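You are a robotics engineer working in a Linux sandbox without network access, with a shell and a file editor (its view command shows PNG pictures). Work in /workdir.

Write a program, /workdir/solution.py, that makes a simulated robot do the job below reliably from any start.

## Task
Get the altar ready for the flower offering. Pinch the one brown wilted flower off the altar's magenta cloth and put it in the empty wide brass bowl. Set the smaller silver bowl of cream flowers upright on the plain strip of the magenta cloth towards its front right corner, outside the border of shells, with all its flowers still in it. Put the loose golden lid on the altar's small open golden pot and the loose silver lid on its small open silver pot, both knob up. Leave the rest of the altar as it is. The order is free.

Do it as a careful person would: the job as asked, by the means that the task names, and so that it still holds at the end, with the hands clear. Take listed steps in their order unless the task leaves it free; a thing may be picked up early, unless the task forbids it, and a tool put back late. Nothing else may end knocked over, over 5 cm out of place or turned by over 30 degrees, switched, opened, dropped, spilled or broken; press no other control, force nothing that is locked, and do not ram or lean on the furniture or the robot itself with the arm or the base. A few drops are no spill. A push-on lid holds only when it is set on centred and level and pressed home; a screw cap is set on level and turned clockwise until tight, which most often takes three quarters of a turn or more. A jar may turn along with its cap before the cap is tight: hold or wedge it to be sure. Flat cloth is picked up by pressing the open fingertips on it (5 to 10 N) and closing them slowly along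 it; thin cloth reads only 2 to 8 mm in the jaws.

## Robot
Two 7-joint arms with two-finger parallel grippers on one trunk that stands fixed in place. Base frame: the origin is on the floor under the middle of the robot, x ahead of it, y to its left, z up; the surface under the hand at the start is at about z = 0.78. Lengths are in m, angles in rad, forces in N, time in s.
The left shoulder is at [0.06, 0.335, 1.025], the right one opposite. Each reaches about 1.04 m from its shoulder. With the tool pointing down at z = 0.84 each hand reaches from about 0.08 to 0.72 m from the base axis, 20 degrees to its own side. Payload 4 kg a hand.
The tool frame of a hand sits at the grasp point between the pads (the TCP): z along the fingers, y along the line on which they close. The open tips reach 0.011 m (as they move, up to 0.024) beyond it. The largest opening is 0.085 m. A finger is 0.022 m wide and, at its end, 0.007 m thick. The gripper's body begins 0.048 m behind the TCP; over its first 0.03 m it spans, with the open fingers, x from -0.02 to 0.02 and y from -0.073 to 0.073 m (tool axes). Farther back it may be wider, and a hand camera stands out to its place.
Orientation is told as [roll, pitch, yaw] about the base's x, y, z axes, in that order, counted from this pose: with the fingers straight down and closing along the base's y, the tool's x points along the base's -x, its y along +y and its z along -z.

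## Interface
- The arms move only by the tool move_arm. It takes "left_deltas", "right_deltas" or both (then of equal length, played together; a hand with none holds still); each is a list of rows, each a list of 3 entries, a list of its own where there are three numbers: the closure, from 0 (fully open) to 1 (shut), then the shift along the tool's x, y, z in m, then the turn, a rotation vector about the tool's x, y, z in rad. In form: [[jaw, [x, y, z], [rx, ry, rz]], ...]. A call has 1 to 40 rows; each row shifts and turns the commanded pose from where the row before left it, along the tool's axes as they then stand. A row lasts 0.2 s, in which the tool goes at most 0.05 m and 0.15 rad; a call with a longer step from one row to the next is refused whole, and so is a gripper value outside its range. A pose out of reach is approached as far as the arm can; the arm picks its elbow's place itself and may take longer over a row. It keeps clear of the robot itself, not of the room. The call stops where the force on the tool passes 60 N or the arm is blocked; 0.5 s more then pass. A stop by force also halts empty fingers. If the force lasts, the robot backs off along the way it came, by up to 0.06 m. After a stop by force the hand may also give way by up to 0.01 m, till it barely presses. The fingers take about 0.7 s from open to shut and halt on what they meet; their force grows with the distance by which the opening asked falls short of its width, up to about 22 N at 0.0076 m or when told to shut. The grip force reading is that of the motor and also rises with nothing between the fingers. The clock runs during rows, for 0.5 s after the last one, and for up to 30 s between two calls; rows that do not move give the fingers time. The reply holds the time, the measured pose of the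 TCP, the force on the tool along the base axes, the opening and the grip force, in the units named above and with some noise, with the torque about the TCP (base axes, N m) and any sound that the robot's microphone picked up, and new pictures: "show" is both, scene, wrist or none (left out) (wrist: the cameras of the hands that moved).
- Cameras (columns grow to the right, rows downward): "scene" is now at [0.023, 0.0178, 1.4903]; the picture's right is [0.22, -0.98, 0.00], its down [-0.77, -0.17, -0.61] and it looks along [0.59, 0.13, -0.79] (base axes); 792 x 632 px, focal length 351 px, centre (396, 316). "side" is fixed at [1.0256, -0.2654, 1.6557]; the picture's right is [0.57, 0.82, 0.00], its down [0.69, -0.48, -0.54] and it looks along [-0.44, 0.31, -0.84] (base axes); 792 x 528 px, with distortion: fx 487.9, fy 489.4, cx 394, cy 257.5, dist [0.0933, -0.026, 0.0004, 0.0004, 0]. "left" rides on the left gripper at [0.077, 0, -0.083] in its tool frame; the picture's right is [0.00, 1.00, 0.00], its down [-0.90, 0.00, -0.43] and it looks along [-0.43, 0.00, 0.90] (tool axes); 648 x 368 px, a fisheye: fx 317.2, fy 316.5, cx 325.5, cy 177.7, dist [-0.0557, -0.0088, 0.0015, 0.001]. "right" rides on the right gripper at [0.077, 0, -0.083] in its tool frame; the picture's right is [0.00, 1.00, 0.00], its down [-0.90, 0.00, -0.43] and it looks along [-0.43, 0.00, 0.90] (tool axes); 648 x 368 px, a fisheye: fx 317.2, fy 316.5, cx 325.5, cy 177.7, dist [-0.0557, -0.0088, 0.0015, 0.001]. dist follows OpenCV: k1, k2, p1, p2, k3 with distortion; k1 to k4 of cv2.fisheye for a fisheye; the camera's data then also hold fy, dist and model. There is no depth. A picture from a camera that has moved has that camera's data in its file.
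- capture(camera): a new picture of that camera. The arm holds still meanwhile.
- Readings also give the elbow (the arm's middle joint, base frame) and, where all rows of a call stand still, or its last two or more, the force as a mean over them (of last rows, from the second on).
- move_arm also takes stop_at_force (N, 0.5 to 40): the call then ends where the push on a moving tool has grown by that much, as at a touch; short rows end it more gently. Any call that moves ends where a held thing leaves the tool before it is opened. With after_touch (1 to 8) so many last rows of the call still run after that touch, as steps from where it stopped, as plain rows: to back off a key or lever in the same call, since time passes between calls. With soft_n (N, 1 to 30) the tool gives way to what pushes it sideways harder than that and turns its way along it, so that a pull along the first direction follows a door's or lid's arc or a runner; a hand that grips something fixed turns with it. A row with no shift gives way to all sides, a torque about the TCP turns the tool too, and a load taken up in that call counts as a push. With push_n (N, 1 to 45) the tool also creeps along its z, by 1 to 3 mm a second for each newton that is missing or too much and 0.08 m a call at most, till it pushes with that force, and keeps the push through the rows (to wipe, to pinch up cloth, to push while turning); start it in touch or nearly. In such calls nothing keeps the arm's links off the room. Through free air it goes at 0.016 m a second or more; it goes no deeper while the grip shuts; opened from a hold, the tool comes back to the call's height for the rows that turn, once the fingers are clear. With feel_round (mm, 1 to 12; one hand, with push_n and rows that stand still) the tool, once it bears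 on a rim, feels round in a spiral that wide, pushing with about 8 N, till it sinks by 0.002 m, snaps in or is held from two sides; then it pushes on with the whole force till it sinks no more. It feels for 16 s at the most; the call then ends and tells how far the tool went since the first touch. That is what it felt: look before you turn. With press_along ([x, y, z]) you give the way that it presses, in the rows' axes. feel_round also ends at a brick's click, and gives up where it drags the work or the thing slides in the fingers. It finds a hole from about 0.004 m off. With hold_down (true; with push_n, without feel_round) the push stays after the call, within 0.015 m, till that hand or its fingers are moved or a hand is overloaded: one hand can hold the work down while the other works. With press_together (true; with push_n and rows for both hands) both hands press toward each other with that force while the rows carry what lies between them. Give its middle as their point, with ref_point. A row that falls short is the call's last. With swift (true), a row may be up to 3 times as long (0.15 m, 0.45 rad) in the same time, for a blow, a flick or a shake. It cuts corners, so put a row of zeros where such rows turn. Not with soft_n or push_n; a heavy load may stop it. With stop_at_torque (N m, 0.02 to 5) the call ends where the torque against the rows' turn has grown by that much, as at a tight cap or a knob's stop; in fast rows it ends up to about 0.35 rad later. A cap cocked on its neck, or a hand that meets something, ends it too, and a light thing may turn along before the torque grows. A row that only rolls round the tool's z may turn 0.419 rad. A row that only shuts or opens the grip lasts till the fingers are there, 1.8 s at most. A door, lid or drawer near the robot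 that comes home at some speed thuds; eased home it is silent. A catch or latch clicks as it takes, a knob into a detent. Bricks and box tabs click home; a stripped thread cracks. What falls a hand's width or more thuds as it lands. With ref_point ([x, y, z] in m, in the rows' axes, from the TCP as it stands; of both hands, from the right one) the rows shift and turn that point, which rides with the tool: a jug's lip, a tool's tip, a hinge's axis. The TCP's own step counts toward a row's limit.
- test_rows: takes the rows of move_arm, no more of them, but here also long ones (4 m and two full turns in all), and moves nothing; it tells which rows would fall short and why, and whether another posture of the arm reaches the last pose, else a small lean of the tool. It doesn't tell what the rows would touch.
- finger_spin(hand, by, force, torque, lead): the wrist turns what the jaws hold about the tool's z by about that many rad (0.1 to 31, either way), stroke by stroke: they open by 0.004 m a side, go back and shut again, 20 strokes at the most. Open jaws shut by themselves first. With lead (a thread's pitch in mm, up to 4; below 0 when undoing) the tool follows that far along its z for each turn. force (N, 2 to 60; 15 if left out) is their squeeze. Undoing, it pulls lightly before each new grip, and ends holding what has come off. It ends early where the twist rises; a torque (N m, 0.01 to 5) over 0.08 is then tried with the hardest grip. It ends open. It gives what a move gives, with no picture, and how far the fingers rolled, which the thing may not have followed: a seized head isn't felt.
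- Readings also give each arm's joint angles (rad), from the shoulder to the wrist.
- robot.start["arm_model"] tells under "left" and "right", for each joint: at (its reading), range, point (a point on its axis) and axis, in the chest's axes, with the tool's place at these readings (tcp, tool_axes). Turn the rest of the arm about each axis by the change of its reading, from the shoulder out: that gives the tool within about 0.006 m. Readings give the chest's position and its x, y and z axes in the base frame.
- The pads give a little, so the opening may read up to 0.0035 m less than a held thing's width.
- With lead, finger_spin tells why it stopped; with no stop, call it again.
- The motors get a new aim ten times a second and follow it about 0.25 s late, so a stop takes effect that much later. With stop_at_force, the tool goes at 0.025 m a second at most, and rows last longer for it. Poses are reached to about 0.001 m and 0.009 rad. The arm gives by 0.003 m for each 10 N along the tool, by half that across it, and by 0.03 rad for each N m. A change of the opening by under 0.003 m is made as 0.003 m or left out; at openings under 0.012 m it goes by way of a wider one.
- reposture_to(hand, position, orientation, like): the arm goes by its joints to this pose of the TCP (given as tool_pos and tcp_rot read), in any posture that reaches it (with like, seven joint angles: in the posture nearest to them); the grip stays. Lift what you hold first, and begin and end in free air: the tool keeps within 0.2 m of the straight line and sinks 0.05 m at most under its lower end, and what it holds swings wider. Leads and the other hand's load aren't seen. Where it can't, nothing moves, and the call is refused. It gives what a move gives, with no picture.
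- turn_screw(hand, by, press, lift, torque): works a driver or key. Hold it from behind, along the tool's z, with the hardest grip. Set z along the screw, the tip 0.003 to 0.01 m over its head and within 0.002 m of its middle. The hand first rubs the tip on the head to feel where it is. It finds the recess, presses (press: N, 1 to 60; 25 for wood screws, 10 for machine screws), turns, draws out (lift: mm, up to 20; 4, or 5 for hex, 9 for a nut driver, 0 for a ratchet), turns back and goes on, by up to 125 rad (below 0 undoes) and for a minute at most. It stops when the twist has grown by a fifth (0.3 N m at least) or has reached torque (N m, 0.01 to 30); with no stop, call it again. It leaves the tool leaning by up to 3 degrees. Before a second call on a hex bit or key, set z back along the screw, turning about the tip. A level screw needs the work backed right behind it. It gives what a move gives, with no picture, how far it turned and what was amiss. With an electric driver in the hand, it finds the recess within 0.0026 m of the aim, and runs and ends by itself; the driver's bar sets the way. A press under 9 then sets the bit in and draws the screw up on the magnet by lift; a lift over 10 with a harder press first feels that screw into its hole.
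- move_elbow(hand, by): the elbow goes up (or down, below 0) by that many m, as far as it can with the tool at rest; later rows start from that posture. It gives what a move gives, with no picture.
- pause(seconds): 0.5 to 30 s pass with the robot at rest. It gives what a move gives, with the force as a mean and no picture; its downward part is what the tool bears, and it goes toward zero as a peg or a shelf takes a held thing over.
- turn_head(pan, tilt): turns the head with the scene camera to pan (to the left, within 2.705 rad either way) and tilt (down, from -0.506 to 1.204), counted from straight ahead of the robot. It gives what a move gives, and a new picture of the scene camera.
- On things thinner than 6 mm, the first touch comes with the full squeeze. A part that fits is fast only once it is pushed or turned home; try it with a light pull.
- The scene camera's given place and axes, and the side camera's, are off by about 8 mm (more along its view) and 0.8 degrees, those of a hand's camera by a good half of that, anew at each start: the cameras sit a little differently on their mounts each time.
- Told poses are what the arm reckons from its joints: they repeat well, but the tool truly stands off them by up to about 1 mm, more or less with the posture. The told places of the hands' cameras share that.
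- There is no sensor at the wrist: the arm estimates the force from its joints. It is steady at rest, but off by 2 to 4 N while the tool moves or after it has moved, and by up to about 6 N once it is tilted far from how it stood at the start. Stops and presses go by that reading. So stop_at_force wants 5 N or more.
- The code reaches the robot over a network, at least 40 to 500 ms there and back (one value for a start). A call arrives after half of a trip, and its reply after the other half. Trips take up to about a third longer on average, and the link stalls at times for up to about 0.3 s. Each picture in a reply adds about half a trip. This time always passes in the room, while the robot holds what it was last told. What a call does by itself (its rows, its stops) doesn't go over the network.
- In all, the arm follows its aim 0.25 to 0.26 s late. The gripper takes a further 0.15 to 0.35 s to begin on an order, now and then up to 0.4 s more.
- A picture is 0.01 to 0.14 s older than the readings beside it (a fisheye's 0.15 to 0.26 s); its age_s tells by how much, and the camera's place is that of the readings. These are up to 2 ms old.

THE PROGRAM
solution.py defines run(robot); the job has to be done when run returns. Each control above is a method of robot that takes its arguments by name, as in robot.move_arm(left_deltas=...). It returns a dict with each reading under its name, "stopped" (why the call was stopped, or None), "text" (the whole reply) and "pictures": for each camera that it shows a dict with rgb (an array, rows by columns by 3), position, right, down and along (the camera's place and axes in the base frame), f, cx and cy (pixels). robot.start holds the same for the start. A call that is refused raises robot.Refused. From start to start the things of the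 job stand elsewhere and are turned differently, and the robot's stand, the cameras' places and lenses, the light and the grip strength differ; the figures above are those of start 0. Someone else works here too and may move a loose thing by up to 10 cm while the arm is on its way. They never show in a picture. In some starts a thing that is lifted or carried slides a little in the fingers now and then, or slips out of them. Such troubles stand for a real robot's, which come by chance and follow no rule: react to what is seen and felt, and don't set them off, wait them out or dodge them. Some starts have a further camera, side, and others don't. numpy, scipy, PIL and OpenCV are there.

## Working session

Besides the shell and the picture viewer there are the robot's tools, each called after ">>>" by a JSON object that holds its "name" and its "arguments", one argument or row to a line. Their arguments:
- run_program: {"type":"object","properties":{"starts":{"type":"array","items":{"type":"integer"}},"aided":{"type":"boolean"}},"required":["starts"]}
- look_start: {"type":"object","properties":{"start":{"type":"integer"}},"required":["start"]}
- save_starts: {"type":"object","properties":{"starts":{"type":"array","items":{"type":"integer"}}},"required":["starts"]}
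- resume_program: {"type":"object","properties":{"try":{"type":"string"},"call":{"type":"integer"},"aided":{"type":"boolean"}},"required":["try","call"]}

Start 0 reads:
clock: 0.0
left_tool_pos: [0.4286, 0.1658, 1.1477]
left_tcp_rot: [0.0, -0.002, 0.0]
left_wrist_force: [0.0, 0.0, 0.0]
left_moment: [0.0, 0.0, 0.0]
left_opening: 0.0853
left_grip_force: 0.0
left_joint angles: [0.077, 0.246, -0.466, 1.278, 0.112, 1.642, 2.618]
left_elbow: [0.16, 0.328, 1.434]
right_tool_pos: [0.4273, -0.17, 1.1467]
right_tcp_rot: [0.0, 0.0, -0.002]
right_wrist_force: [0.0, 0.0, 0.0]
right_moment: [0.0, 0.0, 0.0]
right_opening: 0.0853
right_grip_force: 0.1
right_joint angles: [-0.023, 0.257, -0.595, 1.283, 0.143, 1.642, 2.592]
right_elbow: [0.163, -0.3388, 1.433]
chest position: [0.0, 0.0, 1.0248]
chest axes: [[1.0, -0.0002, 0.0], [0.0002, 1.0, 0.0], [0.0, 0.0, 1.0]]
head pan, tilt: [0.222, 0.916]
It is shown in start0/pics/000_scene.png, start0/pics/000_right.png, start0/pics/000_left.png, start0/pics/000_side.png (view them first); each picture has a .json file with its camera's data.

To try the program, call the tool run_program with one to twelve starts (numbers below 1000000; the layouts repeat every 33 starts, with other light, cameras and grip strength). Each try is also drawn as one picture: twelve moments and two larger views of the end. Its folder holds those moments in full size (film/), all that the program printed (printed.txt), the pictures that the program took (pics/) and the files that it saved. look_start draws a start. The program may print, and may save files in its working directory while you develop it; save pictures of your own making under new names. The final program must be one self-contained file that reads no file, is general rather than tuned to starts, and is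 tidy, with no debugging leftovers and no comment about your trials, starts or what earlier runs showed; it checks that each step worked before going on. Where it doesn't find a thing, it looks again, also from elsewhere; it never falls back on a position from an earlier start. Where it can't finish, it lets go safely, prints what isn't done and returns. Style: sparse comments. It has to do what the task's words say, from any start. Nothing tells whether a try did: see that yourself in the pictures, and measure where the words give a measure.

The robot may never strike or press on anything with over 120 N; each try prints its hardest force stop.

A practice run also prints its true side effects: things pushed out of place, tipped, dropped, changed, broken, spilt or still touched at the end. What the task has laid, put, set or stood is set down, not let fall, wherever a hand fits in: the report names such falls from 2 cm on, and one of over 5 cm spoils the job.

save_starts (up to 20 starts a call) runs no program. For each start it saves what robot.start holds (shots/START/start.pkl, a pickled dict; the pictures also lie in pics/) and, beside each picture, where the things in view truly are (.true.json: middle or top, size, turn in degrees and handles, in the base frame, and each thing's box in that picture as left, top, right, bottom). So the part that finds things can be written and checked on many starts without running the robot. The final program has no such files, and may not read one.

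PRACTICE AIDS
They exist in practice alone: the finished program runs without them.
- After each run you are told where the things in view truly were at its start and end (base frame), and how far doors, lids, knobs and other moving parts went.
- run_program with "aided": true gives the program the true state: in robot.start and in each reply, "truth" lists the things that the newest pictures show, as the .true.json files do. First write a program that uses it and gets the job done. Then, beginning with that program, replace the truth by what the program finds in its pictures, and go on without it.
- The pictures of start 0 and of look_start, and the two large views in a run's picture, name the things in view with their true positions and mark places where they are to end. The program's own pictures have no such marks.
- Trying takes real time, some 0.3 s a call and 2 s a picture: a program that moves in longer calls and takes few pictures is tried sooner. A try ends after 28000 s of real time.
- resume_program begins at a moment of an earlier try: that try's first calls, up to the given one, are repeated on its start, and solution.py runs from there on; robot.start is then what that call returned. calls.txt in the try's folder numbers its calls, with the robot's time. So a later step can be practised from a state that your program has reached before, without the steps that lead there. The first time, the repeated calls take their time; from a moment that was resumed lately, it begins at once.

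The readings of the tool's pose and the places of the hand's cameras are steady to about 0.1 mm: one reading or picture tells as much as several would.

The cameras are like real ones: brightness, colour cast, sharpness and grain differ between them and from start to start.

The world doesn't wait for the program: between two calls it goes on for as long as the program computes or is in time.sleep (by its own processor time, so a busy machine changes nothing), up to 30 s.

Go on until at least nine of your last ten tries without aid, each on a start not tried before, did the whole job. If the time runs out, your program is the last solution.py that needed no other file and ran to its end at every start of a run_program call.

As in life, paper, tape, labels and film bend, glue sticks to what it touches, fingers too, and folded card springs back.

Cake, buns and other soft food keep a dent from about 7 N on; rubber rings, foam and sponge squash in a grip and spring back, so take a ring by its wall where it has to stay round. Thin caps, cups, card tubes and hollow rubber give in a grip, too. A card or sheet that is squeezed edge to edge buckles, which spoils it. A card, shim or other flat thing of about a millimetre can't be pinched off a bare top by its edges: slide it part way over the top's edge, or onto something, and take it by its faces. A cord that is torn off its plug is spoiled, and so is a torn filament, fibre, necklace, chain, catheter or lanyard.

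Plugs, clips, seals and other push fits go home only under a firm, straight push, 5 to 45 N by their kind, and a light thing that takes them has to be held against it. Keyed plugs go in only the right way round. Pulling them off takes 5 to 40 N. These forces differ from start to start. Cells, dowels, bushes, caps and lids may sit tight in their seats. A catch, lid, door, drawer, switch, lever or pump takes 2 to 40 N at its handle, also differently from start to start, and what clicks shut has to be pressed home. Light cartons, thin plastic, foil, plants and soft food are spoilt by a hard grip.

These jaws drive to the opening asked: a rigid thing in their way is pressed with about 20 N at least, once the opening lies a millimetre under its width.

```bash
cd /workdir; ls -laR . | head -50; for f in start0/pics/*.json; do echo $f; cat $f; echo; done; nproc; free -g; python3 -c "import sys; print(sys.version)"; pip list 2>/dev/null
```

```text
.:
total 16
drwxr-xr-x  4 agent agent 4096 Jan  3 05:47 .
drwxr-xr-x 22 root  root  4096 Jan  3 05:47 ..
drwxr-xr-x  2 agent agent 4096 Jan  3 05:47 pics
drwxr-xr-x  3 agent agent 4096 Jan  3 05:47 start0

./pics:
total 8
drwxr-xr-x 2 agent agent 4096 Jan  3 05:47 .
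drwxr-xr-x 4 agent agent 4096 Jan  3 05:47 ..

./start0:
total 12
drwxr-xr-x 3 agent agent 4096 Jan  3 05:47 .
drwxr-xr-x 4 agent agent 4096 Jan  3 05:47 ..
drwxr-xr-x 2 agent agent 4096 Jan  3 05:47 pics

./start0/pics:
total 2328
drwxr-xr-x 2 agent agent   4096 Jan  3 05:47 .
drwxr-xr-x 3 agent agent   4096 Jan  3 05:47 ..
-rw-r--r-- 1 agent agent    271 Jan  1  1970 000_left.json
-rw-r--r-- 1 agent agent 372114 Jan  1  1970 000_left.png
-rw-r--r-- 1 agent agent    271 Jan  1  1970 000_right.json
-rw-r--r-- 1 agent agent 408613 Jan  1  1970 000_right.png
-rw-r--r-- 1 agent agent    196 Jan  1  1970 000_scene.json
-rw-r--r-- 1 agent agent 859426 Jan  1  1970 000_scene.png
-rw-r--r-- 1 agent agent    275 Jan  1  1970 000_side.json
-rw-r--r-- 1 agent agent 715437 Jan  1  1970 000_side.png
start0/pics/000_left.json
{"position": [0.3508, 0.1656, 1.2302], "right": [0.002, 1.0, 0.0007], "down": [0.9017, -0.0023, 0.4324], "along": [0.4324, -0.0003, -0.9017], "f": 317.2, "cx": 325.5, "cy": 177.7, "fy": 316.5, "dist": [-0.0557, -0.0088, 0.0015, 0.001], "model": "fisheye", "age_s": 0.167}
start0/pics/000_right.json
{"position": [0.3509, -0.1687, 1.2308], "right": [0.0033, 1.0, 0.0005], "down": [0.9024, -0.0032, 0.431], "along": [0.431, -0.0009, -0.9024], "f": 317.2, "cx": 325.5, "cy": 177.7, "fy": 316.5, "dist": [-0.0557, -0.0088, 0.0015, 0.001], "model": "fisheye", "age_s": 0.165}
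start0/pics/000_scene.json
{"position": [0.023, 0.0178, 1.4903], "right": [0.2195, -0.9756, 0.0], "down": [-0.7736, -0.174, -0.6093], "along": [0.5945, 0.1337, -0.7929], "f": 351.2, "cx": 396.0, "cy": 316.0, "age_s": 0.034}
start0/pics/000_side.json
{"position": [1.0256, -0.2654, 1.6557], "right": [0.5748, 0.8183, 0.0], "down": [0.6888, -0.4838, -0.5399], "along": [-0.4418, 0.3103, -0.8417], "f": 487.9, "cx": 394.0, "cy": 257.5, "fy": 489.4, "dist": [0.0933, -0.026, 0.0004, 0.0004, 0], "model": "radial", "age_s": 0.087}
2
               total        used        free      shared  buff/cache   available
Mem:               3           0           3           0           0           3
Swap:              0           0           0
3.13.15 (main, Aug  5 2026, 12:25:43) [GCC 15.3.0]
```

View /workdir/start0/pics/000_scene.png

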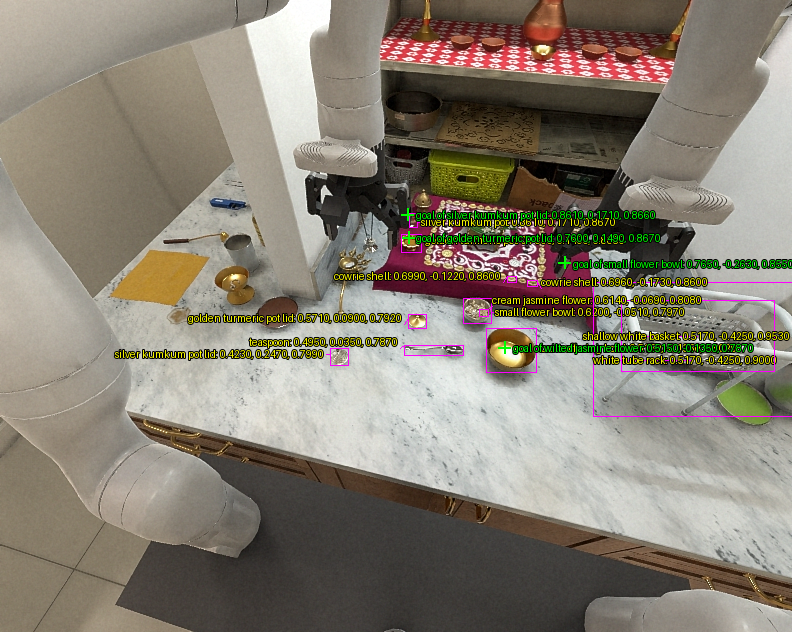

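View /workdir/start0/pics/000_right.png

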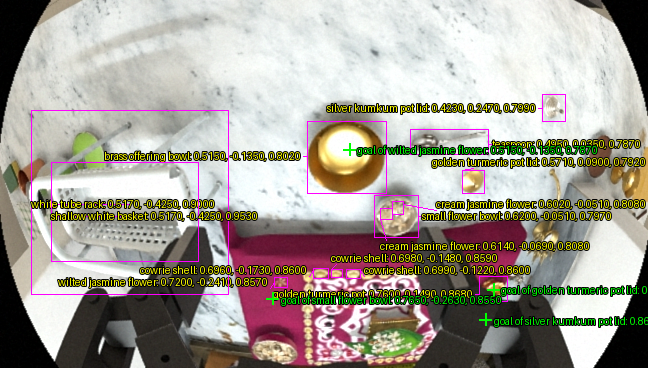

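View /workdir/start0/pics/000_left.png

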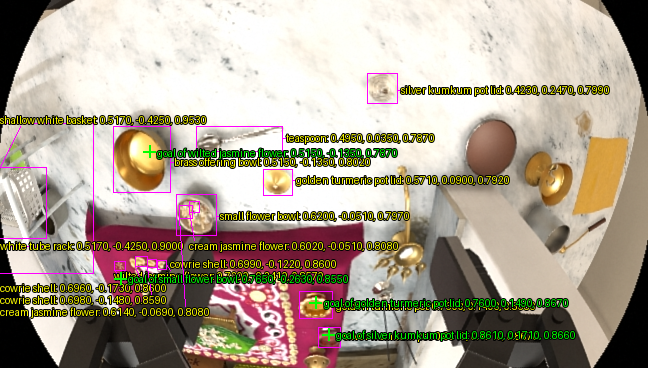

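View /workdir/start0/pics/000_side.png

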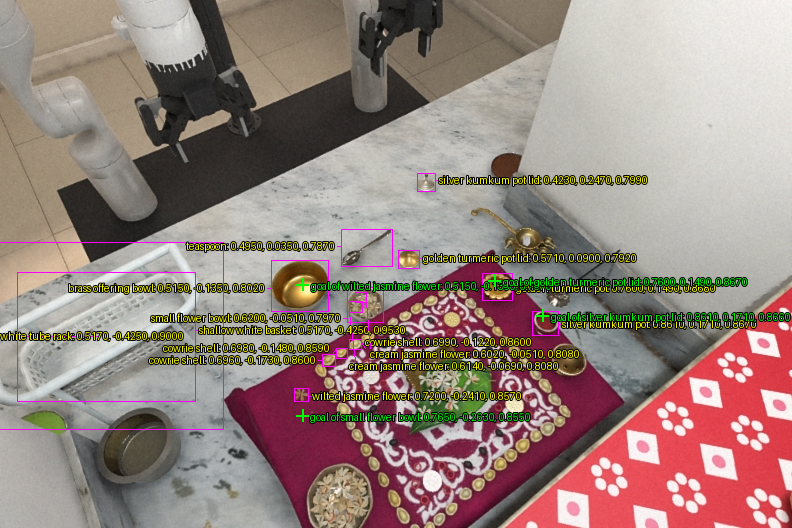

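>>> {"name": "save_starts", "arguments": {
  "starts": [0,1,2,3,4,5,6,7,8,9,10,11,12,13,14,15,16,17,18,19]
}}

```text
shots/0: start.pkl, pics/000_scene.true.json, pics/000_right.true.json, pics/000_left.true.json, pics/000_side.true.json
shots/1: start.pkl, pics/000_scene.true.json, pics/000_right.true.json, pics/000_left.true.json, pics/000_side.true.json
shots/2: start.pkl, pics/000_scene.true.json, pics/000_right.true.json, pics/000_left.true.json, pics/000_side.true.json
shots/3: start.pkl, pics/000_scene.true.json, pics/000_right.true.json, pics/000_left.true.json, pics/000_side.true.json
shots/4: start.pkl, pics/000_scene.true.json, pics/000_right.true.json, pics/000_left.true.json, pics/000_side.true.json
shots/5: start.pkl, pics/000_scene.true.json, pics/000_right.true.json, pics/000_left.true.json, pics/000_side.true.json
shots/6: start.pkl, pics/000_scene.true.json, pics/000_right.true.json, pics/000_left.true.json, pics/000_side.true.json
shots/7: start.pkl, pics/000_scene.true.json, pics/000_right.true.json, pics/000_left.true.json, pics/000_side.true.json
shots/8: start.pkl, pics/000_scene.true.json, pics/000_right.true.json, pics/000_left.true.json, pics/000_side.true.json
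shots/9: start.pkl, pics/000_scene.true.json, pics/000_right.true.json, pics/000_left.true.json, pics/000_side.true.json
shots/10: start.pkl, pics/000_scene.true.json, pics/000_right.true.json, pics/000_left.true.json, pics/000_side.true.json
shots/11: start.pkl, pics/000_scene.true.json, pics/000_right.true.json, pics/000_left.true.json, pics/000_side.true.json
shots/12: start.pkl, pics/000_scene.true.json, pics/000_right.true.json, pics/000_left.true.json, pics/000_side.true.json
shots/13: start.pkl, pics/000_scene.true.json, pics/000_right.true.json, pics/000_left.true.json, pics/000_side.true.json
shots/14: start.pkl, pics/000_scene.true.json, pics/000_right.true.json, pics/000_left.true.json, pics/000_side.true.json
shots/15: start.pkl, pics/000_scene.true.json, pics/000_right.true.json, pics/000_left.true.json, pics/000_side.true.json
shots/16: start.pkl, pics/000_scene.true.json, pics/000_right.true.json, pics/000_left.true.json, pics/000_side.true.json
shots/17: start.pkl, pics/000_scene.true.json, pics/000_right.true.json, pics/000_left.true.json, pics/000_side.true.json
shots/18: start.pkl, pics/000_scene.true.json, pics/000_right.true.json, pics/000_left.true.json, pics/000_side.true.json
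shots/19: start.pkl, pics/000_scene.true.json, pics/000_right.true.json, pics/000_left.true.json, pics/000_side.true.json
```

```bash
cd /workdir; ls shots/0 shots/0/pics; cat shots/0/pics/000_side.true.json; echo; python3 -c "
import pickle
d=pickle.load(open('shots/0/start.pkl','rb'))
for k,v in d.items():
    if k=='pictures':
        for c,p in v.items(): print(c,{a:(b if a!='rgb' else b.shape) for a,b in p.items()})
    else: print(k,':',v)
"; python3 -c "
import numpy, scipy, cv2, PIL; print(numpy.__version__, scipy.__version__, cv2.__version__, PIL.__version__)
import pkgutil; print([m.name for m in pkgutil.iter_modules() if 'site-packages' in str(m.module_finder)])"; which gcc g++ cc clang
```

```text
shots/0:
pics
start.pkl

shots/0/pics:
000_left.json
000_left.png
000_left.true.json
000_right.json
000_right.png
000_right.true.json
000_scene.json
000_scene.png
000_scene.true.json
000_side.json
000_side.png
000_side.true.json
{"time_s": 0.0, "things": [{"name": "wilted jasmine flower", "centre": [0.72, -0.241, 0.857], "size": [0.02, 0.02, 0.006], "yaw": -90.0, "tilt": 0, "foot_top_z": [0.855, 0.86], "box": [294, 388, 308, 401]}, {"name": "brass offering bowl", "centre": [0.515, -0.135, 0.802], "size": [0.11, 0.107, 0.044], "yaw": -90.0, "tilt": 0, "foot_top_z": [0.78, 0.824], "box": [271, 260, 328, 311]}, {"name": "small flower bowl", "centre": [0.62, -0.051, 0.797], "size": [0.07, 0.07, 0.035], "yaw": -90.0, "tilt": 0, "foot_top_z": [0.78, 0.815], "box": [347, 287, 383, 322]}, {"name": "magenta cloth", "top": [0.765, -0.263, 0.855], "size": [0.084, 0.124], "yaw": -92.0}, {"name": "golden turmeric pot lid", "centre": [0.571, 0.09, 0.792], "size": [0.045, 0.045, 0.024], "yaw": -160.0, "tilt": 0, "foot_top_z": [0.78, 0.804], "box": [398, 250, 419, 268]}, {"name":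 "golden turmeric pot", "centre": [0.76, 0.149, 0.868], "size": [0.047, 0.045, 0.026], "yaw": -90.0, "tilt": 0, "foot_top_z": [0.855, 0.881], "box": [482, 273, 512, 300]}, {"name": "silver kumkum pot lid", "centre": [0.423, 0.247, 0.799], "size": [0.042, 0.042, 0.039], "yaw": 128.0, "tilt": 0, "foot_top_z": [0.78, 0.819], "box": [417, 173, 435, 191]}, {"name": "silver kumkum pot", "centre": [0.861, 0.171, 0.867], "size": [0.041, 0.039, 0.025], "yaw": -124.0, "tilt": 0, "foot_top_z": [0.854, 0.88], "box": [532, 311, 558, 335]}, {"name": "white tube rack", "centre": [0.517, -0.425, 0.9], "size": [0.287, 0.143, 0.241], "yaw": -88.0, "tilt": 0, "foot_top_z": [0.78, 1.021], "box": [-23, 242, 223, 429]}, {"name": "shallow white basket", "centre": [0.517, -0.425, 0.953], "size": [0.22, 0.096, 0.06], "yaw": -88.0, "tilt": 0, "foot_top_z": [0.923, 0.983], "box": [17, 272, 195, 401]}, {"name": "cowrie shell", "centre": [0.696, -0.173, 0.86], "size": [0.024, 0.017, 0.011], "yaw": 92.0, "tilt": 0, "foot_top_z": [0.855, 0.866], "box": [322, 354, 335, 366]}, {"name": "cowrie shell", "centre": [0.698, -0.148, 0.859], "size": [0.02, 0.014, 0.009], "yaw": 87.0, "tilt": 0, "foot_top_z": [0.855, 0.864], "box": [336, 348, 347, 358]}, {"name": "cowrie shell", "centre": [0.699, -0.122, 0.86], "size": [0.023, 0.017, 0.011], "yaw": -93.0, "tilt": 0, "foot_top_z": [0.855, 0.865], "box": [349, 339, 361, 349]}, {"name": "cream jasmine flower", "centre": [0.602, -0.051, 0.808], "size": [0.02, 0.02, 0.006], "yaw": -24.0, "tilt": 0, "foot_top_z": [0.805, 0.811], "box": [355, 292, 366, 302]}, {"name": "teaspoon", "centre": [0.495, 0.035, 0.787], "size": [0.14, 0.029, 0.014], "yaw": -82.0, "tilt": 0, "foot_top_z": [0.78, 0.794], "handles": [[0.492, 0.054, 0.787]], "box": [341, 229, 392, 266]}, {"name":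 "cream jasmine flower", "centre": [0.614, -0.069, 0.808], "size": [0.02, 0.02, 0.006], "yaw": 13.0, "tilt": 0, "foot_top_z": [0.805, 0.811], "box": [349, 301, 362, 312]}]}
stopped : None
text : clock: 0.0
left_tool_pos: [0.4286, 0.1658, 1.1477]
left_tcp_rot: [0.0, -0.002, 0.0]
left_wrist_force: [0.0, 0.0, 0.0]
left_moment: [0.0, 0.0, 0.0]
left_opening: 0.0853
left_grip_force: 0.0
left_joint angles: [0.077, 0.246, -0.466, 1.278, 0.112, 1.642, 2.618]
left_elbow: [0.16, 0.328, 1.434]
right_tool_pos: [0.4273, -0.17, 1.1467]
right_tcp_rot: [0.0, 0.0, -0.002]
right_wrist_force: [0.0, 0.0, 0.0]
right_moment: [0.0, 0.0, 0.0]
right_opening: 0.0853
right_grip_force: 0.1
right_joint angles: [-0.023, 0.257, -0.595, 1.283, 0.143, 1.642, 2.592]
right_elbow: [0.163, -0.3388, 1.433]
chest position: [0.0, 0.0, 1.0248]
chest axes: [[1.0, -0.0002, 0.0], [0.0002, 1.0, 0.0], [0.0, 0.0, 1.0]]
head pan, tilt: [0.222, 0.916]
clock : 0.0
left_tool_pos : [0.4286, 0.1658, 1.1477]
left_tcp_rot : [0.0, -0.002, 0.0]
left_wrist_force : [0.0, 0.0, 0.0]
left_moment : [0.0, 0.0, 0.0]
left_opening : 0.0853
left_grip_force : 0.0
left_joint angles : [0.077, 0.246, -0.466, 1.278, 0.112, 1.642, 2.618]
left_elbow : [0.16, 0.328, 1.434]
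right_tool_pos : [0.4273, -0.17, 1.1467]
right_tcp_rot : [0.0, 0.0, -0.002]
right_wrist_force : [0.0, 0.0, 0.0]
right_moment : [0.0, 0.0, 0.0]
right_opening : 0.0853
right_grip_force : 0.1
right_joint angles : [-0.023, 0.257, -0.595, 1.283, 0.143, 1.642, 2.592]
right_elbow : [0.163, -0.3388, 1.433]
chest position : [0.0, 0.0, 1.0248]
chest axes : [[1.0, -0.0002, 0.0], [0.0002, 1.0, 0.0], [0.0, 0.0, 1.0]]
head pan, tilt : [0.222, 0.916]
scene {'position': array([0.023 , 0.0178, 1.4903]), 'right': array([ 0.2195, -0.9756,  0.    ]), 'down': array([-0.7736, -0.174 , -0.6093]), 'along': array([ 0.5945,  0.1337, -0.7929]), 'f': 351.2, 'cx': 396.0, 'cy': 316.0, 'age_s': 0.034, 'rgb': (632, 792, 3)}
right {'position': array([ 0.3509, -0.1687,  1.2308]), 'right': array([3.3e-03, 1.0e+00, 5.0e-04]), 'down': array([ 0.9024, -0.0032,  0.431 ]), 'along': array([ 4.310e-01, -9.000e-04, -9.024e-01]), 'f': 317.2, 'cx': 325.5, 'cy': 177.7, 'fy': 316.5, 'dist': array([-0.0557, -0.0088,  0.0015,  0.001 ]), 'model': 'fisheye', 'age_s': 0.165, 'rgb': (368, 648, 3)}
left {'position': array([0.3508, 0.1656, 1.2302]), 'right': array([2.e-03, 1.e+00, 7.e-04]), 'down': array([ 0.9017, -0.0023,  0.4324]), 'along': array([ 4.324e-01, -3.000e-04, -9.017e-01]), 'f': 317.2, 'cx': 325.5, 'cy': 177.7, 'fy': 316.5, 'dist': array([-0.0557, -0.0088,  0.0015,  0.001 ]), 'model': 'fisheye', 'age_s': 0.167, 'rgb': (368, 648, 3)}
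side {'position': array([ 1.0256, -0.2654,  1.6557]), 'right': array([0.5748, 0.8183, 0.    ]), 'down': array([ 0.6888, -0.4838, -0.5399]), 'along': array([-0.4418,  0.3103, -0.8417]), 'f': 487.9, 'cx': 394.0, 'cy': 257.5, 'fy': 489.4, 'dist': array([ 0.0933, -0.026 ,  0.0004,  0.0004,  0.    ]), 'model': 'radial', 'age_s': 0.087, 'rgb': (528, 792, 3)}
arm_model : {'left': {'at': [0.07767, 0.24539, -0.46618, 1.27706, 0.111, 1.64201, 2.61869], 'range': [[-3.05433, 3.05433], [-2.19911, 2.19911], [-3.05433, 3.05433], [0.03491, 2.53073], [-3.05433, 3.05433], [-2.04204, 2.04204], [-3.05433, 3.05433]], 'point': [[0.06, 0.33, -0.1284], [0.0604, 0.3354, 0.0], [0.1119, 0.3378, 0.2041], [0.1596, 0.3283, 0.4088], [0.3364, 0.2189, 0.4248], [0.4278, 0.1659, 0.4325], [0.4281, 0.1658, 0.2651]], 'axis': [[0.0, 0.0, -1.0], [0.0775, 0.997, 0.0], [0.2422, -0.0188, 0.97], [0.504, 0.8568, -0.1092], [0.8637, -0.4988, 0.0731], [0.5, 0.866, 0.0013], [0.0022, 0.0002, -1.0]], 'slides': [False, False, False, False, False, False, False], 'tcp': [0.4284, 0.1658, 0.123], 'tool_axes': [[-1.0, 0.0006, -0.0022], [0.0006, 1.0, 0.0002], [0.0022, 0.0002, -1.0]]}, 'right': {'at': [-0.02199, 0.25656, -0.59481, 1.28352, 0.14312, 1.64305, 2.59269], 'range': [[-3.05433, 3.05433], [-2.19911, 2.19911], [-3.05433, 3.05433], [0.03491, 2.53073], [-3.05433, 3.05433], [-2.04204, 2.04204], [-3.05433, 3.05433]], 'point': [[0.06, -0.33, -0.1284], [0.0599, -0.3354, 0.0], [0.1131, -0.3429, 0.2035], [0.1631, -0.3387, 0.4079], [0.3373, -0.2252, 0.4239], [0.4275, -0.1701, 0.4316], [0.4274, -0.17, 0.2641]], 'axis': [[0.0, 0.0, 1.0], [0.0219, 0.9998, 0.0], [-0.2537, 0.0056, -0.9673], [-0.5237, 0.84, 0.1422], [-0.8518, -0.5188, -0.0725], [-0.5202, 0.8541, -0.0001], [-0.0002, 0.0, 1.0]], 'slides': [False, False, False, False, False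, False, False], 'tcp': [0.4275, -0.17, 0.1221], 'tool_axes': [[-1.0, 0.0019, -0.0002], [0.0019, 1.0, 0.0], [0.0002, 0.0, -1.0]]}}
2.3.5 1.16.1 4.12.0 12.3.0
['OpenGL', 'PIL', 'absl', 'etils', 'fsspec', 'glfw', 'importlib_resources', 'mujoco', 'numpy', 'scipy', 'typing_extensions', 'zipp']which: no gcc in (/usr/local/sbin:/usr/local/bin:/usr/sbin:/usr/bin:/sbin:/bin)
which: no g++ in (/usr/local/sbin:/usr/local/bin:/usr/sbin:/usr/bin:/sbin:/bin)
which: no cc in (/usr/local/sbin:/usr/local/bin:/usr/sbin:/usr/bin:/sbin:/bin)
which: no clang in (/usr/local/sbin:/usr/local/bin:/usr/sbin:/usr/bin:/sbin:/bin)
```

>>> {"name": "save_starts", "arguments": {
  "starts": [20,21,22,23,24,25,26,27,28,29,30,31,32,33,34,35,66,67,68,99]
}}

```text
shots/20: start.pkl, pics/000_scene.true.json, pics/000_right.true.json, pics/000_left.true.json, pics/000_side.true.json
shots/21: start.pkl, pics/000_scene.true.json, pics/000_right.true.json, pics/000_left.true.json, pics/000_side.true.json
shots/22: start.pkl, pics/000_scene.true.json, pics/000_right.true.json, pics/000_left.true.json, pics/000_side.true.json
shots/23: start.pkl, pics/000_scene.true.json, pics/000_right.true.json, pics/000_left.true.json, pics/000_side.true.json
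shots/24: start.pkl, pics/000_scene.true.json, pics/000_right.true.json, pics/000_left.true.json, pics/000_side.true.json
shots/25: start.pkl, pics/000_scene.true.json, pics/000_right.true.json, pics/000_left.true.json, pics/000_side.true.json
shots/26: start.pkl, pics/000_scene.true.json, pics/000_right.true.json, pics/000_left.true.json, pics/000_side.true.json
shots/27: start.pkl, pics/000_scene.true.json, pics/000_right.true.json, pics/000_left.true.json, pics/000_side.true.json
shots/28: start.pkl, pics/000_scene.true.json, pics/000_right.true.json, pics/000_left.true.json, pics/000_side.true.json
shots/29: start.pkl, pics/000_scene.true.json, pics/000_right.true.json, pics/000_left.true.json, pics/000_side.true.json
shots/30: start.pkl, pics/000_scene.true.json, pics/000_right.true.json, pics/000_left.true.json, pics/000_side.true.json
shots/31: start.pkl, pics/000_scene.true.json, pics/000_right.true.json, pics/000_left.true.json, pics/000_side.true.json
shots/32: start.pkl, pics/000_scene.true.json, pics/000_right.true.json, pics/000_left.true.json, pics/000_side.true.json
shots/33: start.pkl, pics/000_scene.true.json, pics/000_right.true.json, pics/000_left.true.json, pics/000_side.true.json
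shots/34: start.pkl, pics/000_scene.true.json, pics/000_right.true.json, pics/000_left.true.json, pics/000_side.true.json
shots/35: start.pkl, pics/000_scene.true.json, pics/000_right.true.json, pics/000_left.true.json, pics/000_side.true.json
shots/66: start.pkl, pics/000_scene.true.json, pics/000_right.true.json, pics/000_left.true.json, pics/000_side.true.json
shots/67: start.pkl, pics/000_scene.true.json, pics/000_right.true.json, pics/000_left.true.json, pics/000_side.true.json
shots/68: start.pkl, pics/000_scene.true.json, pics/000_right.true.json, pics/000_left.true.json, pics/000_side.true.json
shots/99: start.pkl, pics/000_scene.true.json, pics/000_right.true.json, pics/000_left.true.json, pics/000_side.true.json
```

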